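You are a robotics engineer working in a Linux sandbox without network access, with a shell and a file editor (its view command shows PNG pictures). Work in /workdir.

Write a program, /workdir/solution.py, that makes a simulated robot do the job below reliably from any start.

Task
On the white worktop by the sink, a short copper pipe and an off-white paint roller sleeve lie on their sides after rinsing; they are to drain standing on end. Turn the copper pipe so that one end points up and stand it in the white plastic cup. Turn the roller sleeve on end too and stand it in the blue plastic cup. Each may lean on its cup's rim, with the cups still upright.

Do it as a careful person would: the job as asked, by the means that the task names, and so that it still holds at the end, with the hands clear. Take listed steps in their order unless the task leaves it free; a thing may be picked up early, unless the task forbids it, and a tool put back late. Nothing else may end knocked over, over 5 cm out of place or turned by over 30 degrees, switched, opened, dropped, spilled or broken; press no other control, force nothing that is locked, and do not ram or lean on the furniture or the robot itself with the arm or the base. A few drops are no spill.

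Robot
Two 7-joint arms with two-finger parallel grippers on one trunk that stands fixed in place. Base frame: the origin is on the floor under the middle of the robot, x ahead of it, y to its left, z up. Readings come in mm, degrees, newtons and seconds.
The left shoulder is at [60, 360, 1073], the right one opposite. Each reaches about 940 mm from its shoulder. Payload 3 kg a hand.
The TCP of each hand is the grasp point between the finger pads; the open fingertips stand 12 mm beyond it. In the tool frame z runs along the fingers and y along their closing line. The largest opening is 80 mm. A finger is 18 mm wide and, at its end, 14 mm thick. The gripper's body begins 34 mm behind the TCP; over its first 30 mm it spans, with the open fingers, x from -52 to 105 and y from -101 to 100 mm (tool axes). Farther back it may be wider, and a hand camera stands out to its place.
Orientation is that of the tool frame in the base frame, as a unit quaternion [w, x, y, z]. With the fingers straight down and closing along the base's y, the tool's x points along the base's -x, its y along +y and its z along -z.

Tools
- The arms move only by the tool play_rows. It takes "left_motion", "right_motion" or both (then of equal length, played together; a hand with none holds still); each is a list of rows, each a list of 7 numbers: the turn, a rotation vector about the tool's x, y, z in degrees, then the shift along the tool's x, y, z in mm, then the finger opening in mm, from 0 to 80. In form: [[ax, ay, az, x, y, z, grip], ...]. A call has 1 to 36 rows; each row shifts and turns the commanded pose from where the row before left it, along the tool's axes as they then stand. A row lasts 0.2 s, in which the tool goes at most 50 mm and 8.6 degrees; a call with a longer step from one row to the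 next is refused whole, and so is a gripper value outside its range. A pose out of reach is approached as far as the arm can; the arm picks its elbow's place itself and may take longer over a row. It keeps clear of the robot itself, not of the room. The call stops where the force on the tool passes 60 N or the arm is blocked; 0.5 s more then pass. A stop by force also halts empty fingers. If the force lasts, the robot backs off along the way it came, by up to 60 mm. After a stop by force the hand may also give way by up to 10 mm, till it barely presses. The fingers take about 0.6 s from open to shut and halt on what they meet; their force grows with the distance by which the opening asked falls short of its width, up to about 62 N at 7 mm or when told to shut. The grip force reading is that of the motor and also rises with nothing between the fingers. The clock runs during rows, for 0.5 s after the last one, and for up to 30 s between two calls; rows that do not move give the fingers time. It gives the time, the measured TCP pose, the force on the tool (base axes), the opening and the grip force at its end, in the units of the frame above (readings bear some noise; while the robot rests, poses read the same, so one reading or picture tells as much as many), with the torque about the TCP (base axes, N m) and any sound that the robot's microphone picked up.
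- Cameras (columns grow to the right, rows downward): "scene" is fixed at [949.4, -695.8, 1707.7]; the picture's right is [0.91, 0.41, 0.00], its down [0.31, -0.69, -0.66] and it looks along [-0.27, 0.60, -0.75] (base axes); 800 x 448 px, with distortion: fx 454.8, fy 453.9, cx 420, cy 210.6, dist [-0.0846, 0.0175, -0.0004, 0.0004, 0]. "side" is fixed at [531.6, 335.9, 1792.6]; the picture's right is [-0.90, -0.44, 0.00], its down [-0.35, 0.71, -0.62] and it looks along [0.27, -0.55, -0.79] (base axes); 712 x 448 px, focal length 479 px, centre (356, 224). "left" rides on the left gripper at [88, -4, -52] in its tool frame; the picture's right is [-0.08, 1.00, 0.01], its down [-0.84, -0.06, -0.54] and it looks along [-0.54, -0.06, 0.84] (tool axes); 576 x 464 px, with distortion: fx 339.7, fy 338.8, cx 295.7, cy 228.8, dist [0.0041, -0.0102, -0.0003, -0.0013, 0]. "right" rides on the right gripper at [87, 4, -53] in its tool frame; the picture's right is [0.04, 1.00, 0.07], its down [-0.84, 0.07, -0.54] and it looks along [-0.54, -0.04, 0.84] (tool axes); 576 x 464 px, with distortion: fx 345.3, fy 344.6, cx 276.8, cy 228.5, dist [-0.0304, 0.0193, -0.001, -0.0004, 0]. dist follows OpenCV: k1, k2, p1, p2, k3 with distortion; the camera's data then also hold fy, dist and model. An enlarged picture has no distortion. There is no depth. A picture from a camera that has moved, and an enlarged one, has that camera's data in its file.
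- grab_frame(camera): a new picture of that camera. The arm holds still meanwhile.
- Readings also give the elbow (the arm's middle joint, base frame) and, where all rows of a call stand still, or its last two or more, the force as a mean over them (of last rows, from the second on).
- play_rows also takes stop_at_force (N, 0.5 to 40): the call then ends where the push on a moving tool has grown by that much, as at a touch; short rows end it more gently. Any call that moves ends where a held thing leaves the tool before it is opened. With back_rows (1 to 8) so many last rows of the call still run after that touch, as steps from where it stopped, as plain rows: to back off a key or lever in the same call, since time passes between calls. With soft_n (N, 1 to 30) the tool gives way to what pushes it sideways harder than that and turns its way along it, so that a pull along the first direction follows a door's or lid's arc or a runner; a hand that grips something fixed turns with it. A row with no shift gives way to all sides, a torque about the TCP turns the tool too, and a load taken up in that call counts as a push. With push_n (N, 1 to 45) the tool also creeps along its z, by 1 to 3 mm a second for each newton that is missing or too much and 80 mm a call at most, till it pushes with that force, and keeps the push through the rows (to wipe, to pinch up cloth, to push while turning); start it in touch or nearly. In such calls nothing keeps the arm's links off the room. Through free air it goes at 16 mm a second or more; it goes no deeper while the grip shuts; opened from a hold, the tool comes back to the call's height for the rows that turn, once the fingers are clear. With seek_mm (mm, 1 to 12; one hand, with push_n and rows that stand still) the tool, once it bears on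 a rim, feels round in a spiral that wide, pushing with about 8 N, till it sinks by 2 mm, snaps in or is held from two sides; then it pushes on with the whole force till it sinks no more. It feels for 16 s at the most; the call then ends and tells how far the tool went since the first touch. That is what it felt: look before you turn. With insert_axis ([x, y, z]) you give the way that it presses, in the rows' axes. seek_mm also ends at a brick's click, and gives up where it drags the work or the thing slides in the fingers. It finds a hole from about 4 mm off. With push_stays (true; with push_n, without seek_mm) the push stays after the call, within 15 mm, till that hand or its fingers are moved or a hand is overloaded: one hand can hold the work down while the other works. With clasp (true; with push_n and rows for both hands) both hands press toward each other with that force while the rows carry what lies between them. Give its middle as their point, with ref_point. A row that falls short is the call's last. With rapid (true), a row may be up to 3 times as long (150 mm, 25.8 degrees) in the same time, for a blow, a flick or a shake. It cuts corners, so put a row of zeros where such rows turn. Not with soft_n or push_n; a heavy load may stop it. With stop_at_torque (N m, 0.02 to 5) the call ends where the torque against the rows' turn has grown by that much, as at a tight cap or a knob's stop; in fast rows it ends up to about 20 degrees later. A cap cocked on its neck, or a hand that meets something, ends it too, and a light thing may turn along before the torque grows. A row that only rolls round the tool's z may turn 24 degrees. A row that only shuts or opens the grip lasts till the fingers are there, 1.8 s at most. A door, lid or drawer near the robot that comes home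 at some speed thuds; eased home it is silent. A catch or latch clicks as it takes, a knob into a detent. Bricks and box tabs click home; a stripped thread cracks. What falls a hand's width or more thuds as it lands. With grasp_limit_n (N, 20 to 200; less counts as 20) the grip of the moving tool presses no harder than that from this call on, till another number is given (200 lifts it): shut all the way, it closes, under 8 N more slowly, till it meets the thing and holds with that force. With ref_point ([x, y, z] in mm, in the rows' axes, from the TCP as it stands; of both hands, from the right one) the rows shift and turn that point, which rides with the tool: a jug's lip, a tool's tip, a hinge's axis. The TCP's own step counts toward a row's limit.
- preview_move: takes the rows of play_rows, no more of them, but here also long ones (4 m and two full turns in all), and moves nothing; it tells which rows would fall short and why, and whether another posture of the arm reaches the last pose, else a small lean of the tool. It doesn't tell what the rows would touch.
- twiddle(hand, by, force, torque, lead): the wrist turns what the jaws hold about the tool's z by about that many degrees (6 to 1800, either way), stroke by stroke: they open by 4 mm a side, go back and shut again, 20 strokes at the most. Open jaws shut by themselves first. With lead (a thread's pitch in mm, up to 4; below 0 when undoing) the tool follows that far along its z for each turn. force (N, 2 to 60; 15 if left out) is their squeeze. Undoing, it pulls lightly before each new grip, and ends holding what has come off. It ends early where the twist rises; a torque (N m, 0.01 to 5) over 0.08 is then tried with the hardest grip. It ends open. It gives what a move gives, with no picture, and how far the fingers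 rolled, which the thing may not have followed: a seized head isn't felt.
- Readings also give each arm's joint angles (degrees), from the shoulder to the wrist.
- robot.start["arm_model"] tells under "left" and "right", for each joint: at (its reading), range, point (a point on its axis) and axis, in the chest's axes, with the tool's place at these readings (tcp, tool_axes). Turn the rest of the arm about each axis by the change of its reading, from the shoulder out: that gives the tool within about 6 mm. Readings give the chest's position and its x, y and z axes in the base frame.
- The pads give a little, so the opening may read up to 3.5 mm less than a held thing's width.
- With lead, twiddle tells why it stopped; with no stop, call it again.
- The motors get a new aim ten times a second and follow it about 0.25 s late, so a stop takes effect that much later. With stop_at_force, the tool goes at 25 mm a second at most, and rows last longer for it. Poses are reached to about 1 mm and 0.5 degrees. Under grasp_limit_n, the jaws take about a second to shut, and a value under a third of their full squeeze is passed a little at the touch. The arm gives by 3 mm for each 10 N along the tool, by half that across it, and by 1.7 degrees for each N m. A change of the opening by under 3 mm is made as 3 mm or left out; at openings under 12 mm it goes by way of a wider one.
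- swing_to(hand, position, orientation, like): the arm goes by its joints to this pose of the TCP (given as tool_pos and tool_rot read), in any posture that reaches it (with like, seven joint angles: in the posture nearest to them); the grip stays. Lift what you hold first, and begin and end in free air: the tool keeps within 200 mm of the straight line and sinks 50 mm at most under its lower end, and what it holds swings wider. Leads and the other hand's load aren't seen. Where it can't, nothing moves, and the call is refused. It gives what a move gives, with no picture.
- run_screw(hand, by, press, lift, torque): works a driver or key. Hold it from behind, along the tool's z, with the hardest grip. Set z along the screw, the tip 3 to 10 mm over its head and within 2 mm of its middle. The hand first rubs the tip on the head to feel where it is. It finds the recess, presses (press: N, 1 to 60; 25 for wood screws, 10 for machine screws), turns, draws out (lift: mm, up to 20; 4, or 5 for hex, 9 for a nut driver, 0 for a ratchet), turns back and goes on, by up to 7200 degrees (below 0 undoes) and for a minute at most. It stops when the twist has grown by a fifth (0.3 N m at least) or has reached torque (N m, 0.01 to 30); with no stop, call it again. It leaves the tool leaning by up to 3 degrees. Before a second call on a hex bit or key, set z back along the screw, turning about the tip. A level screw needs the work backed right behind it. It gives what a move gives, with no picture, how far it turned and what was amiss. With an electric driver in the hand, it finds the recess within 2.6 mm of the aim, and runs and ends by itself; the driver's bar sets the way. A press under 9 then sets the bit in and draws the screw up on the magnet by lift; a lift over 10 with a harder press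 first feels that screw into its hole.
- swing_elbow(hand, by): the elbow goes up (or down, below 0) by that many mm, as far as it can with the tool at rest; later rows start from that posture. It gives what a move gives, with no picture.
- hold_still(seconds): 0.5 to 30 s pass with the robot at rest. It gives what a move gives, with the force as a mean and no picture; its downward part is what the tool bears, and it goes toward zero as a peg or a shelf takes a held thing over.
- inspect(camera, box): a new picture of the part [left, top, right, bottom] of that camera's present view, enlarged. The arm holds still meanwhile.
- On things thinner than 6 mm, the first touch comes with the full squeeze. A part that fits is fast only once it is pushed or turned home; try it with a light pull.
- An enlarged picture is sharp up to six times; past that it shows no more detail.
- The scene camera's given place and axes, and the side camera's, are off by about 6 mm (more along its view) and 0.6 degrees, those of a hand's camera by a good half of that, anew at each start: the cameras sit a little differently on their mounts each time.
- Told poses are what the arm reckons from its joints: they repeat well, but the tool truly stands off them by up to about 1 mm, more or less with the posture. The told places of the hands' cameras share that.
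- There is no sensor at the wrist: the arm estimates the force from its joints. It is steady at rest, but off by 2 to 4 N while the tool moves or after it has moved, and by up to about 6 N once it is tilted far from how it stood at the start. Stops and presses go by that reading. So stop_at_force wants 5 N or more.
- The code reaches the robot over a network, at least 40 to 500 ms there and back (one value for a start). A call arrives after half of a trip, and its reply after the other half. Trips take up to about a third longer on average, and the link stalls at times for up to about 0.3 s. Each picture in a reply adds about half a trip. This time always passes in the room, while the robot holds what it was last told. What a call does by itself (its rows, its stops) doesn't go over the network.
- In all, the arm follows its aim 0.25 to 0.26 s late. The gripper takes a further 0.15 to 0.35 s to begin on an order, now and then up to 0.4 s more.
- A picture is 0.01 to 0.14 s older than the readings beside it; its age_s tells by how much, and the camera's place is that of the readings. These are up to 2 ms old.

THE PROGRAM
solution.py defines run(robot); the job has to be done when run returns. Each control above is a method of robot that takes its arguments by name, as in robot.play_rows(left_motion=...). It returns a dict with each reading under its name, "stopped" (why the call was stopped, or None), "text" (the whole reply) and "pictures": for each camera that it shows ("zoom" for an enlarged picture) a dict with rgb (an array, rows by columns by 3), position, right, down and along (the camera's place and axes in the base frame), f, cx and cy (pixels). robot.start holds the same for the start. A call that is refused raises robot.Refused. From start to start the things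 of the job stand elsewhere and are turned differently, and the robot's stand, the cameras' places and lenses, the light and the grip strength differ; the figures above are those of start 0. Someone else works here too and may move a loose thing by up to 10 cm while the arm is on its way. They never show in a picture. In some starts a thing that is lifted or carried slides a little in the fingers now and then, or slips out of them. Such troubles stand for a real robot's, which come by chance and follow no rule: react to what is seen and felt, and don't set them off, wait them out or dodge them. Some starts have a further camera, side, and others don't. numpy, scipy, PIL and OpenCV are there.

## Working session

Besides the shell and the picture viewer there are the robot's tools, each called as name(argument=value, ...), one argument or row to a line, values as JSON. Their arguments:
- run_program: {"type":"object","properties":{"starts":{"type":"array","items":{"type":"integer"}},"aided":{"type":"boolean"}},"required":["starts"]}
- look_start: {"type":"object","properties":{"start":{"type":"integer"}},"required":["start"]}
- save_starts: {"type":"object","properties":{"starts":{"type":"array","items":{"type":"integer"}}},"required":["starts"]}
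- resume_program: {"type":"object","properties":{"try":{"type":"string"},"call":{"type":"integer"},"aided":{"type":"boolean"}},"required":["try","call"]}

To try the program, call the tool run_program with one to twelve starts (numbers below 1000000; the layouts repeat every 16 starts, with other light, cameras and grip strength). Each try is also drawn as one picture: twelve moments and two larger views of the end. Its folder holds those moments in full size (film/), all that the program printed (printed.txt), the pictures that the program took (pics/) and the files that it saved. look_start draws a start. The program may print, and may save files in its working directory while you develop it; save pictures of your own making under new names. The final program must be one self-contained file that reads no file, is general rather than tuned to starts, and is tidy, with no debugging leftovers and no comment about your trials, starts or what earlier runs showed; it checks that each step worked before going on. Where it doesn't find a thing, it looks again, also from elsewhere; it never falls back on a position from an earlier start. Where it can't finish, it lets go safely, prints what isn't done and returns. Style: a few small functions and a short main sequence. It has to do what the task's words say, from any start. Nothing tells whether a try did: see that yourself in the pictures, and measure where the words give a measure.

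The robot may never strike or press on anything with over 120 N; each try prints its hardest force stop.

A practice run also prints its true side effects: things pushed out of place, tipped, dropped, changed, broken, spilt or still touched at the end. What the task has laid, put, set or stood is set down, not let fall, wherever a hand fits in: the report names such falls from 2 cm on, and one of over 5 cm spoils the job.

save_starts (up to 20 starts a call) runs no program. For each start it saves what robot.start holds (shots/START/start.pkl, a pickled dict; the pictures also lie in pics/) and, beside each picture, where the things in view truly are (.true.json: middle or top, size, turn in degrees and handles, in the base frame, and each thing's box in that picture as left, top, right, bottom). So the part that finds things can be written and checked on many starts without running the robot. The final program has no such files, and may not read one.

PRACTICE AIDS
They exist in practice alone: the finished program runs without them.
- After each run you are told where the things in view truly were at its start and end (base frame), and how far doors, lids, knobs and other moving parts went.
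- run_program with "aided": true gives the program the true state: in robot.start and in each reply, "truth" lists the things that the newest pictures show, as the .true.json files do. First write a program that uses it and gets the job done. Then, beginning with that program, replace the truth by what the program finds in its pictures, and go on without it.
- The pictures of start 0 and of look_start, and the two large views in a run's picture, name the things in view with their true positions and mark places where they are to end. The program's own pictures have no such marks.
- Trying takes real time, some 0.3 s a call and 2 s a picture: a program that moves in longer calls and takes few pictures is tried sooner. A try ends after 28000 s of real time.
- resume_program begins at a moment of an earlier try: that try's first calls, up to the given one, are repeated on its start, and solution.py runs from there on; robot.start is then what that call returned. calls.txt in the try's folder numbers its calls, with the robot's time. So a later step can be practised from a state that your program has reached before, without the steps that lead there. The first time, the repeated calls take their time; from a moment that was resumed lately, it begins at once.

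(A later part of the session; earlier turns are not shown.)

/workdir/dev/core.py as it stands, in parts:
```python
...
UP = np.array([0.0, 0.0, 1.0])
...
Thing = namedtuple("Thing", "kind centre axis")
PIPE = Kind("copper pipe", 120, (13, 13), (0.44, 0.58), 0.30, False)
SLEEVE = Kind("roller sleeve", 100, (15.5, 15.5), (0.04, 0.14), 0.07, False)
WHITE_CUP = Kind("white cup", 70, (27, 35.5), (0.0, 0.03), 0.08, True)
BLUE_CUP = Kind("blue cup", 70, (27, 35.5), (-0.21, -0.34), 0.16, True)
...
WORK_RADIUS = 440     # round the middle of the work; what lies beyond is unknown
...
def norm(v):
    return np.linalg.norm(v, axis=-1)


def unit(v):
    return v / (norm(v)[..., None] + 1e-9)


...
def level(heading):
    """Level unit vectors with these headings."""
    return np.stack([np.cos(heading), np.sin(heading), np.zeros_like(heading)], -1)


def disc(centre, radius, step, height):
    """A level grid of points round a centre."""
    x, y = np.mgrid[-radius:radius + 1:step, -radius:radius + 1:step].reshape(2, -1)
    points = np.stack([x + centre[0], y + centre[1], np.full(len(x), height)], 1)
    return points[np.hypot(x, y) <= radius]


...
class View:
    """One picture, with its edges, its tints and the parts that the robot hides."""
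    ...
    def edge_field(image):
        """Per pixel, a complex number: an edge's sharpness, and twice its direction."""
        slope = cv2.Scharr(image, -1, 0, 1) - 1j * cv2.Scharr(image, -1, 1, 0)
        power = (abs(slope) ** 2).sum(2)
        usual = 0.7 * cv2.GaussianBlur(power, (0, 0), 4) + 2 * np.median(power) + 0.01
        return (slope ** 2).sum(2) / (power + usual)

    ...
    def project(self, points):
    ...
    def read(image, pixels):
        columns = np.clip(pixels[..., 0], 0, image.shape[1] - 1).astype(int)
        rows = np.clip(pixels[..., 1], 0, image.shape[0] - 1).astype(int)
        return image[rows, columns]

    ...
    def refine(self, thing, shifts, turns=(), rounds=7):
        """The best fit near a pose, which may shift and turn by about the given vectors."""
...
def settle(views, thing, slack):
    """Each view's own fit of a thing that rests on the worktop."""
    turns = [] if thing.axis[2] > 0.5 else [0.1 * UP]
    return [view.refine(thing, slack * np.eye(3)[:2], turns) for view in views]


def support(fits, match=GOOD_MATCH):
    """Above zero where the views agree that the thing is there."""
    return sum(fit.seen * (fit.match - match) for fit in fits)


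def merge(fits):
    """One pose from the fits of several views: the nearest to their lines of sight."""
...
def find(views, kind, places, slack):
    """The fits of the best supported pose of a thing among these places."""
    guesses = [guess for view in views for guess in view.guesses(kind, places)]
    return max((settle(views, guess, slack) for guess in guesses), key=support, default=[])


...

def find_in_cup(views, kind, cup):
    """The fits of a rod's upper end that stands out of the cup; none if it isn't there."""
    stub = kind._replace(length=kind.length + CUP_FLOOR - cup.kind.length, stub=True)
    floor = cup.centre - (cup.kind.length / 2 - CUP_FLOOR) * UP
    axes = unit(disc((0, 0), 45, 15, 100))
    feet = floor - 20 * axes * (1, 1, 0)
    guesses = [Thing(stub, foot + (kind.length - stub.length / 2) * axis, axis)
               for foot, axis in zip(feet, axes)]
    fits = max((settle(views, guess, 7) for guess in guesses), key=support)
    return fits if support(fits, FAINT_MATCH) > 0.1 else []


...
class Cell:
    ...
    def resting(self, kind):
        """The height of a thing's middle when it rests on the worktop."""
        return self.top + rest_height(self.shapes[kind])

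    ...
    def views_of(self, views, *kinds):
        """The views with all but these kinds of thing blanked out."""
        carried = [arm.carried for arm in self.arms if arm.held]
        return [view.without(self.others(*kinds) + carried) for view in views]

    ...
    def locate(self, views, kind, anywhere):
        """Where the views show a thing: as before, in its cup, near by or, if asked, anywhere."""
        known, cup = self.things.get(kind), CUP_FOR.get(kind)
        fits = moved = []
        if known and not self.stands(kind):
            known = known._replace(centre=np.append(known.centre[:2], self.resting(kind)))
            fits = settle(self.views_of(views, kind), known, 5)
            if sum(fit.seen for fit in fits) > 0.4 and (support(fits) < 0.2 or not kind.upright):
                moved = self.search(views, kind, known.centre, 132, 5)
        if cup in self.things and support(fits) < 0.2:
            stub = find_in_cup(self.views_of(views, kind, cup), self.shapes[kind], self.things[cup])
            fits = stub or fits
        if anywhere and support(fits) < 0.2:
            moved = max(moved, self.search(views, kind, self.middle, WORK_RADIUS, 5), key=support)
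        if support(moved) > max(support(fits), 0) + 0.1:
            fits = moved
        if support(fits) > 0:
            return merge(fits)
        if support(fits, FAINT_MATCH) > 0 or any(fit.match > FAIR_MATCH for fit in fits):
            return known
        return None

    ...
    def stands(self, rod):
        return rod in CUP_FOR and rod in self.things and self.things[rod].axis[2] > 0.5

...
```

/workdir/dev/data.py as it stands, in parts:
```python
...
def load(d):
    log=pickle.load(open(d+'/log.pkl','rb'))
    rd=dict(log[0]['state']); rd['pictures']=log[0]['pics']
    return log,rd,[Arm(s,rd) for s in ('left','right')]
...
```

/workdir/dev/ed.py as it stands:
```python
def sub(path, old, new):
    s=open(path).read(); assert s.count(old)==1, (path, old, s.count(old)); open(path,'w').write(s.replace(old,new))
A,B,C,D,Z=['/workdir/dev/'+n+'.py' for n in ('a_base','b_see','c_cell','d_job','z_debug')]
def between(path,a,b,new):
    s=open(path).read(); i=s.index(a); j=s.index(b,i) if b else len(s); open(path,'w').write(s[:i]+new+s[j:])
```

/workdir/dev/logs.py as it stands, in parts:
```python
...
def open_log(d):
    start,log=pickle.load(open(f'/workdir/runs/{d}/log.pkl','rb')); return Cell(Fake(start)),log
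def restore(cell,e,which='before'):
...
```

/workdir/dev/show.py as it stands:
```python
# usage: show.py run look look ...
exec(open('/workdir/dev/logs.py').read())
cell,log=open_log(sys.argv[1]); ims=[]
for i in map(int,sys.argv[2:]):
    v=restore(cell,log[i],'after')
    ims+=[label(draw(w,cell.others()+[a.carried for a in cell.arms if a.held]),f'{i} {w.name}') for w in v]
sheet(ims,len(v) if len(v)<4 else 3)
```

```bash
cd /workdir && python3 - <<'E'
import pickle
for r,n in (('025_start110','blue cup'),('025_start113','roller sleeve'),('025_start112','roller sleeve')):
    _,log=pickle.load(open(f'runs/{r}/log.pkl','rb')); last=None
    for i,e in enumerate(log[:13]):
        c=[round(x) for x in e['truth'][n]['centre']]
        if c!=last: print(r,i,e['state']['t'],c,[l and l[0] for l in e['loads']])
        last=c
E
sed -n '/choose_grasp roller/,$p' runs/025_start113/out.txt | head -8 | cut -c1-140; python3 dev/show.py 025_start113 9 10
```

```text
025_start110 0 80.9 [912, -18, 943] [None, None]
025_start110 7 131.2 [866, -61, 943] [None, None]
025_start113 0 93.9 [650, 146, 929] [None, None]
025_start113 12 224.5 [664, 141, 1039] ['roller sleeve', None]
025_start112 0 82.9 [677, 49, 928] [None, None]
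025_start112 8 146.5 [699, 153, 929] [None, None]
025_start112 9 150.8 [699, 151, 928] [None, None]
025_start112 12 175.2 [699, 152, 1038] ['roller sleeve', None]
  choose_grasp roller sleeve left 26 [40, 13, True] [ 15.  16.  19. 108. -51.  65. -68.] (1s)
   look7 173.3 bl 0 | so 2 | wh 1 | ro 15 | co^ 1
   look8 179.8 bl 0 | so 2 | wh 1 | ro 15 | co^ 1
  lower 25.6 top 0.9 (0s)
Setback: the hand met something on its way down to the roller sleeve
   look9 189.5 bl 0 | so 2 | wh 1 | ro 15 | co^ 1
  choose_grasp roller sleeve left 24 [40, 13, True] [ 41.  13.  -9. 112. -46.  56. -75.] (1s)
   look10 198.6 bl 0 | so 2 | wh 1 | ro 14 | co^ 1
```

View /workdir/pics/a.png

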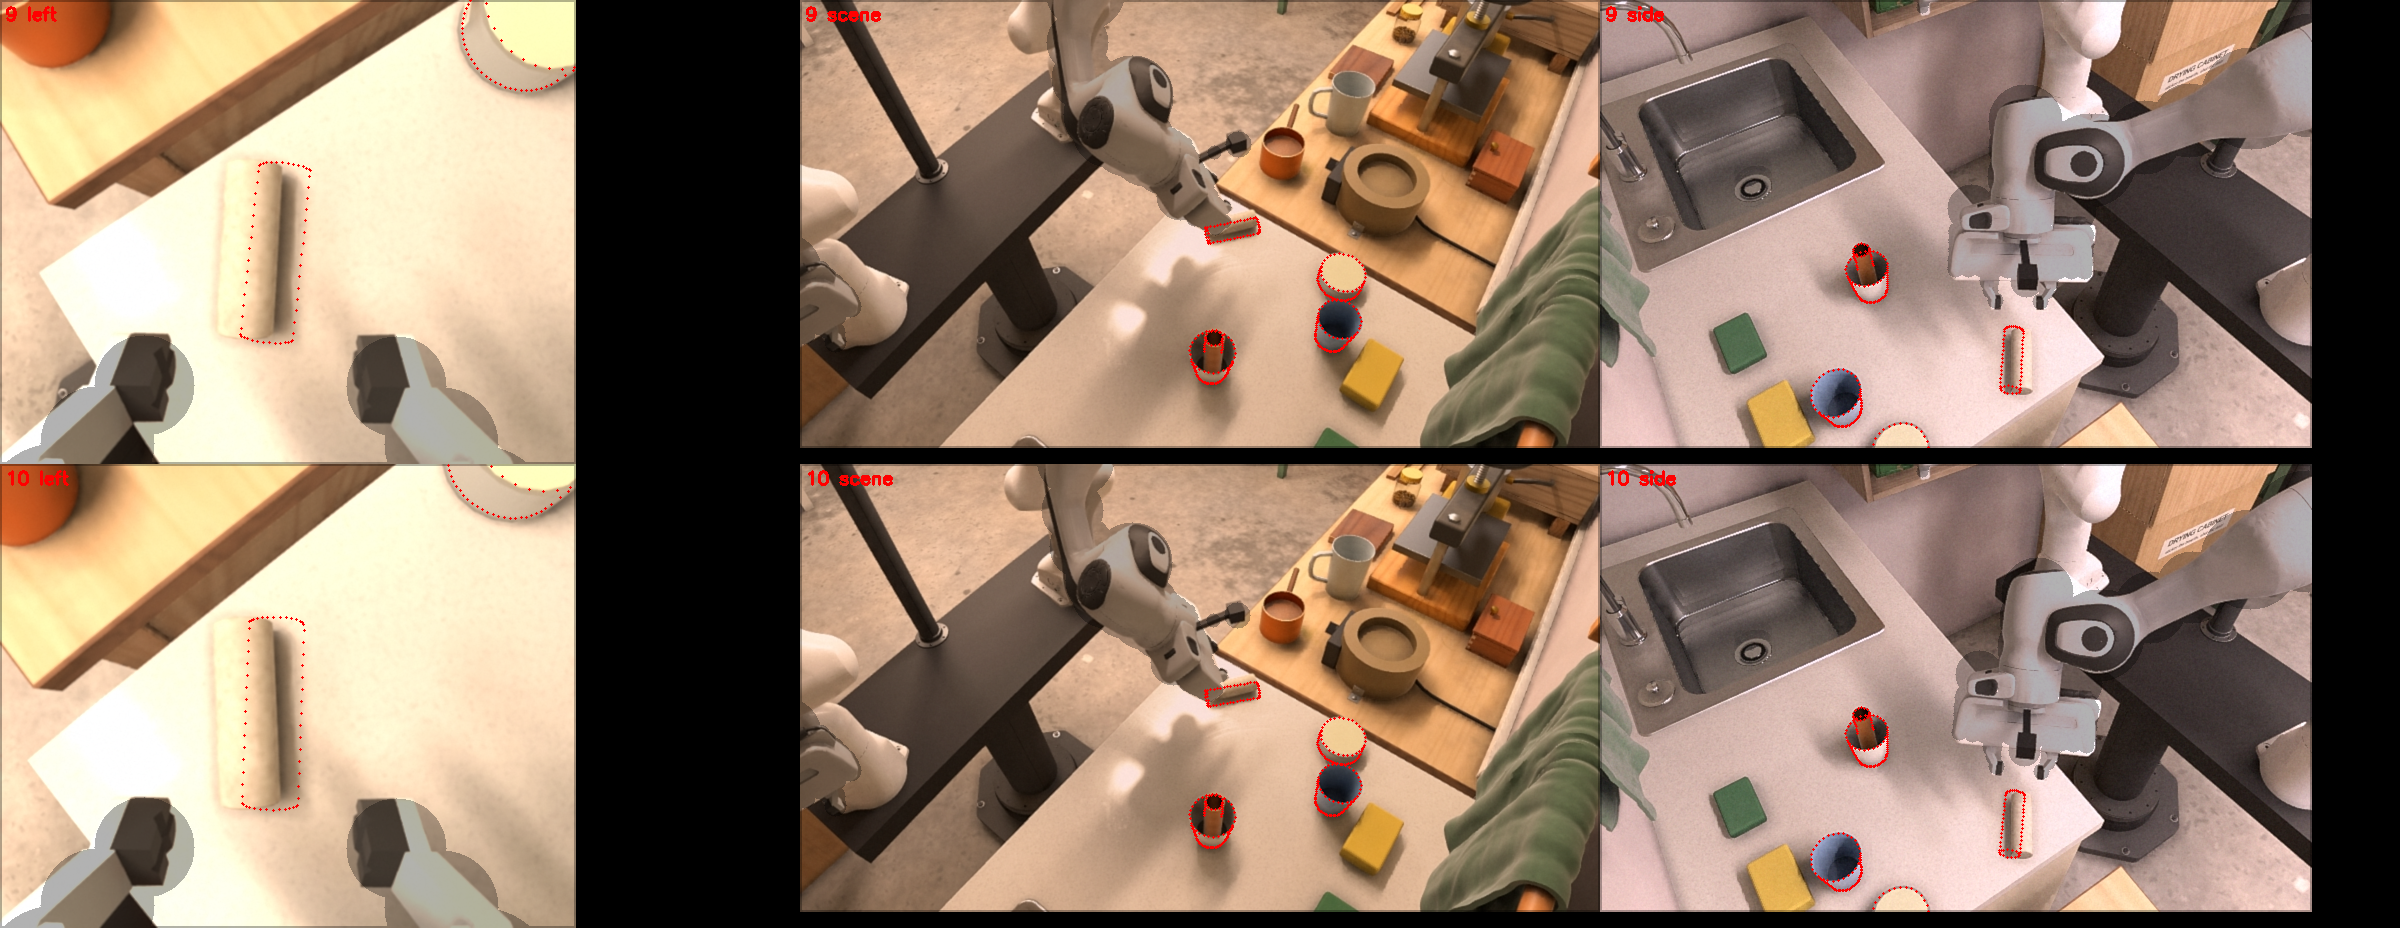

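```bash
cd /workdir && cat > dev/t20.py <<'E'
# benchmark: match at the true pose against poses 9..24 mm aside, for variants of the edge field
exec(open('/workdir/dev/logs.py').read())
from multiprocessing import Pool
G=lambda a,s:cv2.GaussianBlur(a,(0,0),s)
def variant(hp,sig,loc,floor):
    def f(image):
        image=image-hp*G(image,sig)
        slope=cv2.Scharr(image,-1,0,1)-1j*cv2.Scharr(image,-1,1,0); power=(abs(slope)**2).sum(2)
        return (slope**2).sum(2)/(power+loc*G(power,4)+2*np.median(power)+floor)
    return f
def peak(k,sig,floor,gain):
    def f(image):
        slope=cv2.Scharr(image,-1,0,1)-1j*cv2.Scharr(image,-1,1,0); power=(abs(slope)**2).sum(2)+1e-9
        near=G(power,sig); p=np.maximum(power-k*near,0)
        return (slope**2).sum(2)/power*p/(p+gain*(0.7*near+2*np.median(power)+floor))
    return f
V=eval(sys.argv[1])
def job(run):
    cell,log=open_log(run); out=[]; restore(cell,log[-1]); looks=[]
    for i,e in enumerate(log):
        t=e['truth'].get(SLEEVE.name)
        if t and not any(e['loads']) and SLEEVE.name in e['after'] and abs(t['centre'][2]-e['top']-15)<6 and norm((e['after'][SLEEVE.name][0]-t['centre'])[:2])<20:
            if min(norm(np.array(e['state'][s+'_tool_pos'])-t['centre']) for s in('left','right'))<150: looks.append(i)
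    for i in looks[:2]:
        v=restore(cell,log[i],'after'); t=log[i]['truth'][SLEEVE.name]; a=level(np.radians(t['yaw']))
        if abs(a@cell.things[SLEEVE].axis)<.9: a=cell.things[SLEEVE].axis
        rod=Thing(SLEEVE,np.append(t['centre'][:2],cell.top+15.5),a); n=np.cross(UP,a)
        for w in cell.views_of(v,SLEEVE):
            r,g,b=np.log(w.picture['rgb'].astype(np.float32)+10).transpose(2,0,1); im=np.dstack([G((r+g+b)/3,.7),2.5*w.tint]); res=[]
            for f in V:
                w.edges=f(im); T=w.refine(rod,[2.5*n,3*a],[.04*UP],5)
                W=max((w.refine(rod._replace(centre=rod.centre+s*n),[2*n,4*a],[.06*UP],5) for s in(-20,-13,13,20)),key=lambda f:f.match)
                res.append((T.match,W.match,T.seen))
            out.append((run,i,w.name,res))
    return out
runs=[d.split('/')[-2] for d in sorted(glob.glob('/workdir/runs/0*/hands.pkl')) if d.split('/')[-2][:3] not in('019',)]
with Pool(2) as p: R=sum(p.map(job,runs),[])
A=np.array([r[3] for r in R]); ok=A[:,0,2]>.5; key=np.array([f'{r[0]}:{r[1]}' for r in R])
print([(r[1],r[2],np.round(r[3],2)[:,:2].tolist()) for r in R if r[0].endswith('113')])
for j in range(len(V)):
    T,W,S=A[:,j].T; d=np.array([(S*(T-W))[key==k].sum() for k in np.unique(key)])
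    print(j,'true',np.percentile(T[ok],[2,10,50]),'wrong',np.percentile(W[ok],[50,90,98]),'views lost',(W>T)[ok].sum(),'/',ok.sum(),'look margins',np.sort(d)[:6])
E
time python3 dev/t20.py "[variant(0,3,.7,.01),variant(.7,4,.5,.005),peak(.7,4,.01,.6),peak(1,4,.005,.4),peak(1,6,.003,.4)]"
```

```text
[(7, 'left', [[0.26, 0.26], [0.28, 0.19], [0.24, 0.22], [0.24, 0.22], [0.24, 0.23]]), (7, 'scene', [[0.31, 0.45], [0.36, 0.43], [0.28, 0.38], [0.26, 0.36], [0.24, 0.38]]), (7, 'side', [[0.29, 0.41], [0.31, 0.39], [0.26, 0.36], [0.25, 0.35], [0.24, 0.36]]), (8, 'left', [[0.33, 0.21], [0.36, 0.16], [0.32, 0.17], [0.32, 0.16], [0.33, 0.19]]), (8, 'scene', [[0.35, 0.45], [0.39, 0.41], [0.31, 0.35], [0.3, 0.33], [0.27, 0.32]]), (8, 'side', [[0.27, 0.34], [0.29, 0.35], [0.23, 0.3], [0.22, 0.29], [0.21, 0.3]])]
0 true [0.27 0.38 0.5 ] wrong [0.22 0.4  0.49] views lost 9 / 201 look margins [-0.37 -0.21 -0.01  0.14  0.18  0.2 ]
1 true [0.3  0.4  0.53] wrong [0.19 0.35 0.47] views lost 7 / 201 look margins [-0.44 -0.03  0.11  0.17  0.24  0.27]
2 true [0.24 0.35 0.45] wrong [0.15 0.32 0.42] views lost 9 / 201 look margins [-0.35 -0.15  0.05  0.12  0.15  0.18]
3 true [0.24 0.33 0.45] wrong [0.14 0.3  0.41] views lost 8 / 201 look margins [-0.34 -0.14  0.08  0.12  0.2   0.22]
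4 true [0.24 0.33 0.48] wrong [0.15 0.32 0.44] views lost 9 / 201 look margins [-0.38 -0.18  0.02  0.14  0.16  0.18]
real	0m54.553s
user	1m40.494s
sys	0m2.625s
```

```bash
cd /workdir && cat > dev/t21.py <<'E'
exec(open('/workdir/dev/logs.py').read())
for run,i in (('025_start113',7),('025_start113',8)):
    cell,log=open_log(run); restore(cell,log[-1]); v=restore(cell,log[i],'after'); t=log[i]['truth'][SLEEVE.name]; a=level(np.radians(t['yaw'])); print(cell.shapes[SLEEVE].length)
    c=np.append(t['centre'][:2],cell.top+15.5)
    for w in v[:3 if i==7 else 1]:
        n=unit(np.cross(a,c-w.eye)); s=np.arange(-32,33,4)
        px=w.project(c+s[:,None,None]*n+np.linspace(-35,35,30)[None,:,None]*a)
        print(w.name,'\n rg',(100*(w.read(w.tint,px)-w.neutral).mean(1)[:,0]).round().astype(int),'\n yb',(100*(w.read(w.tint,px)-w.neutral).mean(1)[:,1]).round().astype(int),'\n L ',w.read(w.picture['rgb'],px).mean((1,2)).astype(int))
E
python3 dev/t21.py; sed -n 7,8p runs/025_start113/out.txt
```

```text
100.0
left 
 rg [  1   2   5   6   7   6   5   4  -3 -10 -12 -13 -12  -6 -13 -13 -13] 
 yb [  2   3   9  11  14  14  11   8   4   0  -3  -5  -3  -3 -10 -13 -13] 
 L  [213 187 130  95 100 150 182 210 224 234 239 241 239 231 245 247 247]
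scene 
 rg [ 2  5  6  7  6  4  4  3  3  2  2  1 -1 -2 -2 -2 -2] 
 yb [ 3  8 12 14 13 10 10  9  7  6  5  4  0 -4 -5 -6 -6] 
 L  [156 112  87  76  95 118 125 134 145 157 170 180 188 193 191 194 197]
side 
 rg [ 1  2  4  5  6  5  4  3  2 -1 -4 -5 -2  0 -1 -2 -3] 
 yb [ 2  4  9 10 13 13 10  8  6  4  2  1  2  0 -2 -3 -4] 
 L  [190 167  99  93 108 126 172 192 215 226 231 234 227 215 221 229 234]
100.0
left 
 rg [ -1   2   4   5   6   6   4   4  -1  -6 -10 -10 -11 -10 -12 -12 -12] 
 yb [  1   3   8  11  13  14  11   9   5   2  -1  -3  -2  -6 -13 -15 -16] 
 L  [221 192 134 101 105 144 178 203 215 223 229 233 236 231 238 239 240]
   rough 53.3 bl? 4 | so? 4 | wh? 3 | co? 3 | ro? 4
  rough_look top 3.5 [0.99, 1.01, 0.99, 0.99, 1.0] (51s)
```

```bash
cd /workdir && python3 - <<'E'
s=open('dev/t20.py').read()
s=s.replace("for f in V:\n","for f,tint,spread in V:\n                rod=rod._replace(kind=SLEEVE._replace(tint=tint,spread=spread))\n")
s=s.replace("print([(r[1],r[2],np.round(r[3],2)[:,:2].tolist()) for r in R if r[0].endswith('113')])\n","")
s=s.replace("np.sort(d)[:6])","np.sort(d)[:6],np.unique(key)[d.argsort()[:2]])")
open('dev/t20.py','w').write(s)
E
time python3 dev/t20.py "[(f,t,s) for f in (variant(0,3,.7,.01),variant(.7,4,.5,.005),variant(1,4,.5,.003)) for t,s in (((.04,.14),.07),((.02,.11),.07),((.02,.11),.1),((.04,.14),9))]"
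```

```text
0 true [0.27 0.38 0.5 ] wrong [0.22 0.4  0.49] views lost 9 / 201 look margins [-0.37 -0.21 -0.01  0.14  0.18  0.2 ] ['025_start112:8' '025_start113:7']
1 true [0.25 0.33 0.45] wrong [0.23 0.37 0.46] views lost 11 / 201 look margins [-0.35 -0.23 -0.01  0.15  0.19  0.22] ['025_start112:8' '025_start113:7']
2 true [0.34 0.41 0.52] wrong [0.27 0.4  0.5 ] views lost 8 / 201 look margins [-0.32 -0.17  0.07  0.21  0.22  0.25] ['025_start112:8' '025_start113:7']
3 true [0.41 0.49 0.57] wrong [0.3  0.44 0.53] views lost 5 / 201 look margins [-0.25  0.12  0.22  0.25  0.27  0.3 ] ['025_start112:8' '025_start113:7']
4 true [0.3  0.4  0.53] wrong [0.19 0.35 0.47] views lost 7 / 201 look margins [-0.44 -0.03  0.11  0.17  0.24  0.27] ['025_start112:8' '025_start113:7']
5 true [0.27 0.35 0.48] wrong [0.2  0.34 0.45] views lost 6 / 201 look margins [-0.44 -0.02  0.11  0.15  0.2   0.25] ['025_start112:8' '025_start113:7']
6 true [0.37 0.43 0.55] wrong [0.24 0.39 0.48] views lost 6 / 201 look margins [-0.4   0.06  0.21  0.23  0.25  0.28] ['025_start112:8' '025_start113:7']
7 true [0.44 0.51 0.6 ] wrong [0.25 0.42 0.5 ] views lost 3 / 201 look margins [-0.33  0.25  0.29  0.3   0.33  0.34] ['025_start112:8' '020_start13:13']
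8 true [0.28 0.4  0.53] wrong [0.18 0.31 0.41] views lost 5 / 201 look margins [-0.42 -0.01  0.17  0.22  0.22  0.32] ['025_start112:8' '025_start113:7']
9 true [0.26 0.34 0.47] wrong [0.19 0.31 0.4 ] views lost 4 / 201 look margins [-0.42 -0.01  0.17  0.21  0.21  0.22] ['025_start112:8' '025_start113:7']
10 true [0.35 0.43 0.54] wrong [0.21 0.33 0.44] views lost 3 / 201 look margins [-0.4   0.08  0.23  0.27  0.3   0.3 ] ['025_start112:8' '025_start113:7']
11 true [0.42 0.5  0.61] wrong [0.24 0.37 0.47] views lost 2 / 201 look margins [-0.32  0.23  0.34  0.34  0.36  0.38] ['025_start112:8' '020_start13:13']
real	1m56.156s
user	3m38.494s
sys	0m3.859s
```

```bash
cd /workdir && cat > dev/t22.py <<'E'
# detection margins: mean match at the true pose, and best support anywhere with the true thing blanked
exec(open('/workdir/dev/logs.py').read())
from multiprocessing import Pool
def job(run):
    cell,log=open_log(run); out=[]; restore(cell,log[-1])
    idx=[i for i,e in enumerate(log) if len(e['pics'])>len(cell.fixed)+1]
    for i in sorted({0,idx[0],idx[-1]}):
        v=restore(cell,log[i],'after')
        for j,(k,sp) in enumerate([(k,k.spread) for k in (BLUE_CUP,WHITE_CUP,PIPE,SLEEVE)]+[(SLEEVE,.085)]):
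            if k not in cell.things: continue
            kk=cell.shapes[k]._replace(spread=sp); T=np.nan
            if not cell.stands(k):
                f=settle(cell.views_of(v,k),cell.things[k]._replace(kind=kk),5); s=sum(x.seen for x in f)
                if s>1: T=support(f,0)/s
            W=support(find(cell.views_of(v),kk,disc(cell.middle,WORK_RADIUS,4,cell.resting(k)),5)) if i==idx[0] or i==0 else np.nan
            out.append((j,i>0,T,W))
    return out
runs=[d.split('/')[-2] for p in('015','017','025') for d in sorted(glob.glob(f'/workdir/runs/{p}*/hands.pkl'))]
with Pool(2) as p: R=np.array(sum(p.map(job,runs),[]))
for j in range(5):
    for o in (0,1):
        r=R[(R[:,0]==j)&(R[:,1]==o)]; W=np.sort(r[:,3][~np.isnan(r[:,3])]); print(j,o,'true low',np.sort(r[:,2])[:4],'med %.2f'%np.nanmedian(r[:,2]),'false high',W[-4:])
E
time python3 dev/t22.py
```

```text
multiprocessing.pool.RemoteTraceback: 
"""
Traceback (most recent call last):
  File "/workdir/dev/t22.py", line 7, in job
    for i in sorted({0,idx[0],idx[-1]}):
                       ~~~^^^
IndexError: list index out of range
"""

The above exception was the direct cause of the following exception:

Traceback (most recent call last):
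  File "/workdir/dev/t22.py", line 19, in <module>
    with Pool(2) as p: R=np.array(sum(p.map(job,runs),[]))
                                      ~~~~~^^^^^^^^^^
IndexError: list index out of range

real	4m15.496s
user	8m19.823s
sys	0m1.293s
```

```bash
cd /workdir && python3 - <<'E'
exec(open('dev/ed.py').read())
sub(B,'''        slope = cv2.Scharr(image, -1, 0, 1)''','''        image = image - cv2.GaussianBlur(image, (0, 0), 4)   # soft shading is no edge
        slope = cv2.Scharr(image, -1, 0, 1)''')
sub(B,'0.7 * cv2.GaussianBlur(power, (0, 0), 4) + 2 * np.median(power) + 0.01','0.5 * cv2.GaussianBlur(power, (0, 0), 4) + 2 * np.median(power) + 0.003')
sub(B,'''def find_in_cup(''','''def recentre(views, rod):
    """A lying rod's pose by its edges alone, since its shadow may have the same tint."""
    untinted = rod.kind._replace(spread=np.inf)
    guesses = [Thing(untinted, rod.centre + shift * np.cross(UP, rod.axis), rod.axis)
               for shift in (-14, 0, 14)]
    fits = max((settle(views, guess, 4) for guess in guesses), key=support)
    return merge(fits)._replace(kind=rod.kind) if support(fits) > 0 else rod


def find_in_cup(''')
sub(C,'''        if support(fits) > 0:
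            return merge(fits)
''','''        if support(fits) > 0:
            thing = merge(fits)
            return thing if thing.axis[2] > 0.5 else recentre(self.views_of(views, kind), thing)
''')
E
time python3 dev/t22.py
```

```text
multiprocessing.pool.RemoteTraceback: 
"""
Traceback (most recent call last):
  File "/workdir/dev/t22.py", line 7, in job
    for i in sorted({0,idx[0],idx[-1]}):
                       ~~~^^^
IndexError: list index out of range
"""

The above exception was the direct cause of the following exception:

Traceback (most recent call last):
  File "/workdir/dev/t22.py", line 19, in <module>
    with Pool(2) as p: R=np.array(sum(p.map(job,runs),[]))
                                      ~~~~~^^^^^^^^^^
IndexError: list index out of range

real	4m28.436s
user	8m49.116s
sys	0m1.573s
```

```bash
cd /workdir && python3 - <<'E'
s=open('dev/t22.py').read()
s=s.replace("len(cell.fixed)+1]","len(cell.fixed)+1]+[len(log)-1]")
s=s.replace("def job(run):","""def old(image):
    slope=cv2.Scharr(image,-1,0,1)-1j*cv2.Scharr(image,-1,1,0); power=(abs(slope)**2).sum(2)
    return (slope**2).sum(2)/(power+.7*cv2.GaussianBlur(power,(0,0),4)+2*np.median(power)+.01)
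if sys.argv[1:]==['old']: View.edge_field=staticmethod(old)
def job(run):""")
open('dev/t22.py','w').write(s)
E
python3 dev/t22.py old
```

```text
0 0 true low [0.38 0.55 0.56 0.58] med 0.65 false high [0. 0. 0. 0.]
0 1 true low [0.32 0.42 0.44 0.44] med 0.55 false high [0. 0. 0. 0.]
1 0 true low [0.2  0.39 0.41 0.46] med 0.58 false high [-0.02 -0.01  0.    0.  ]
1 1 true low [0.27 0.32 0.36 0.37] med 0.44 false high [-0.17 -0.12 -0.09 -0.05]
2 0 true low [0.6  0.61 0.61 0.62] med 0.70 false high [0.   0.02 0.04 0.16]
2 1 true low [0.62 0.68 0.71 0.72] med 0.72 false high [-0.15 -0.14 -0.1  -0.07]
3 0 true low [0.44 0.45 0.46 0.46] med 0.56 false high [0.12 0.13 0.19 0.21]
3 1 true low [0.5  0.52 0.59 0.6 ] med 0.60 false high [0.13 0.13 0.18 0.22]
4 0 true low [0.47 0.49 0.51 0.52] med 0.58 false high [0.16 0.17 0.21 0.23]
4 1 true low [0.54 0.55 0.6  0.61] med 0.61 false high [0.18 0.18 0.21 0.24]
```

```bash
cd /workdir && python3 dev/t22.py new
```

```text
0 0 true low [0.39 0.55 0.58 0.58] med 0.66 false high [0. 0. 0. 0.]
0 1 true low [0.33 0.43 0.45 0.45] med 0.56 false high [0. 0. 0. 0.]
1 0 true low [0.22 0.39 0.43 0.49] med 0.60 false high [-0.02 -0.02 -0.01  0.02]
1 1 true low [0.3  0.34 0.38 0.39] med 0.47 false high [-0.12 -0.1  -0.1  -0.05]
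2 0 true low [0.63 0.64 0.64 0.65] med 0.74 false high [0.   0.   0.05 0.17]
2 1 true low [0.65 0.72 0.76 0.76] med 0.76 false high [-0.18 -0.12 -0.12 -0.05]
3 0 true low [0.38 0.43 0.46 0.47] med 0.56 false high [0.1  0.12 0.19 0.2 ]
3 1 true low [0.53 0.53 0.6  0.62] med 0.62 false high [0.13 0.17 0.19 0.22]
4 0 true low [0.4  0.46 0.51 0.53] med 0.59 false high [0.14 0.16 0.22 0.22]
4 1 true low [0.55 0.58 0.62 0.63] med 0.63 false high [0.2  0.2  0.24 0.25]
```

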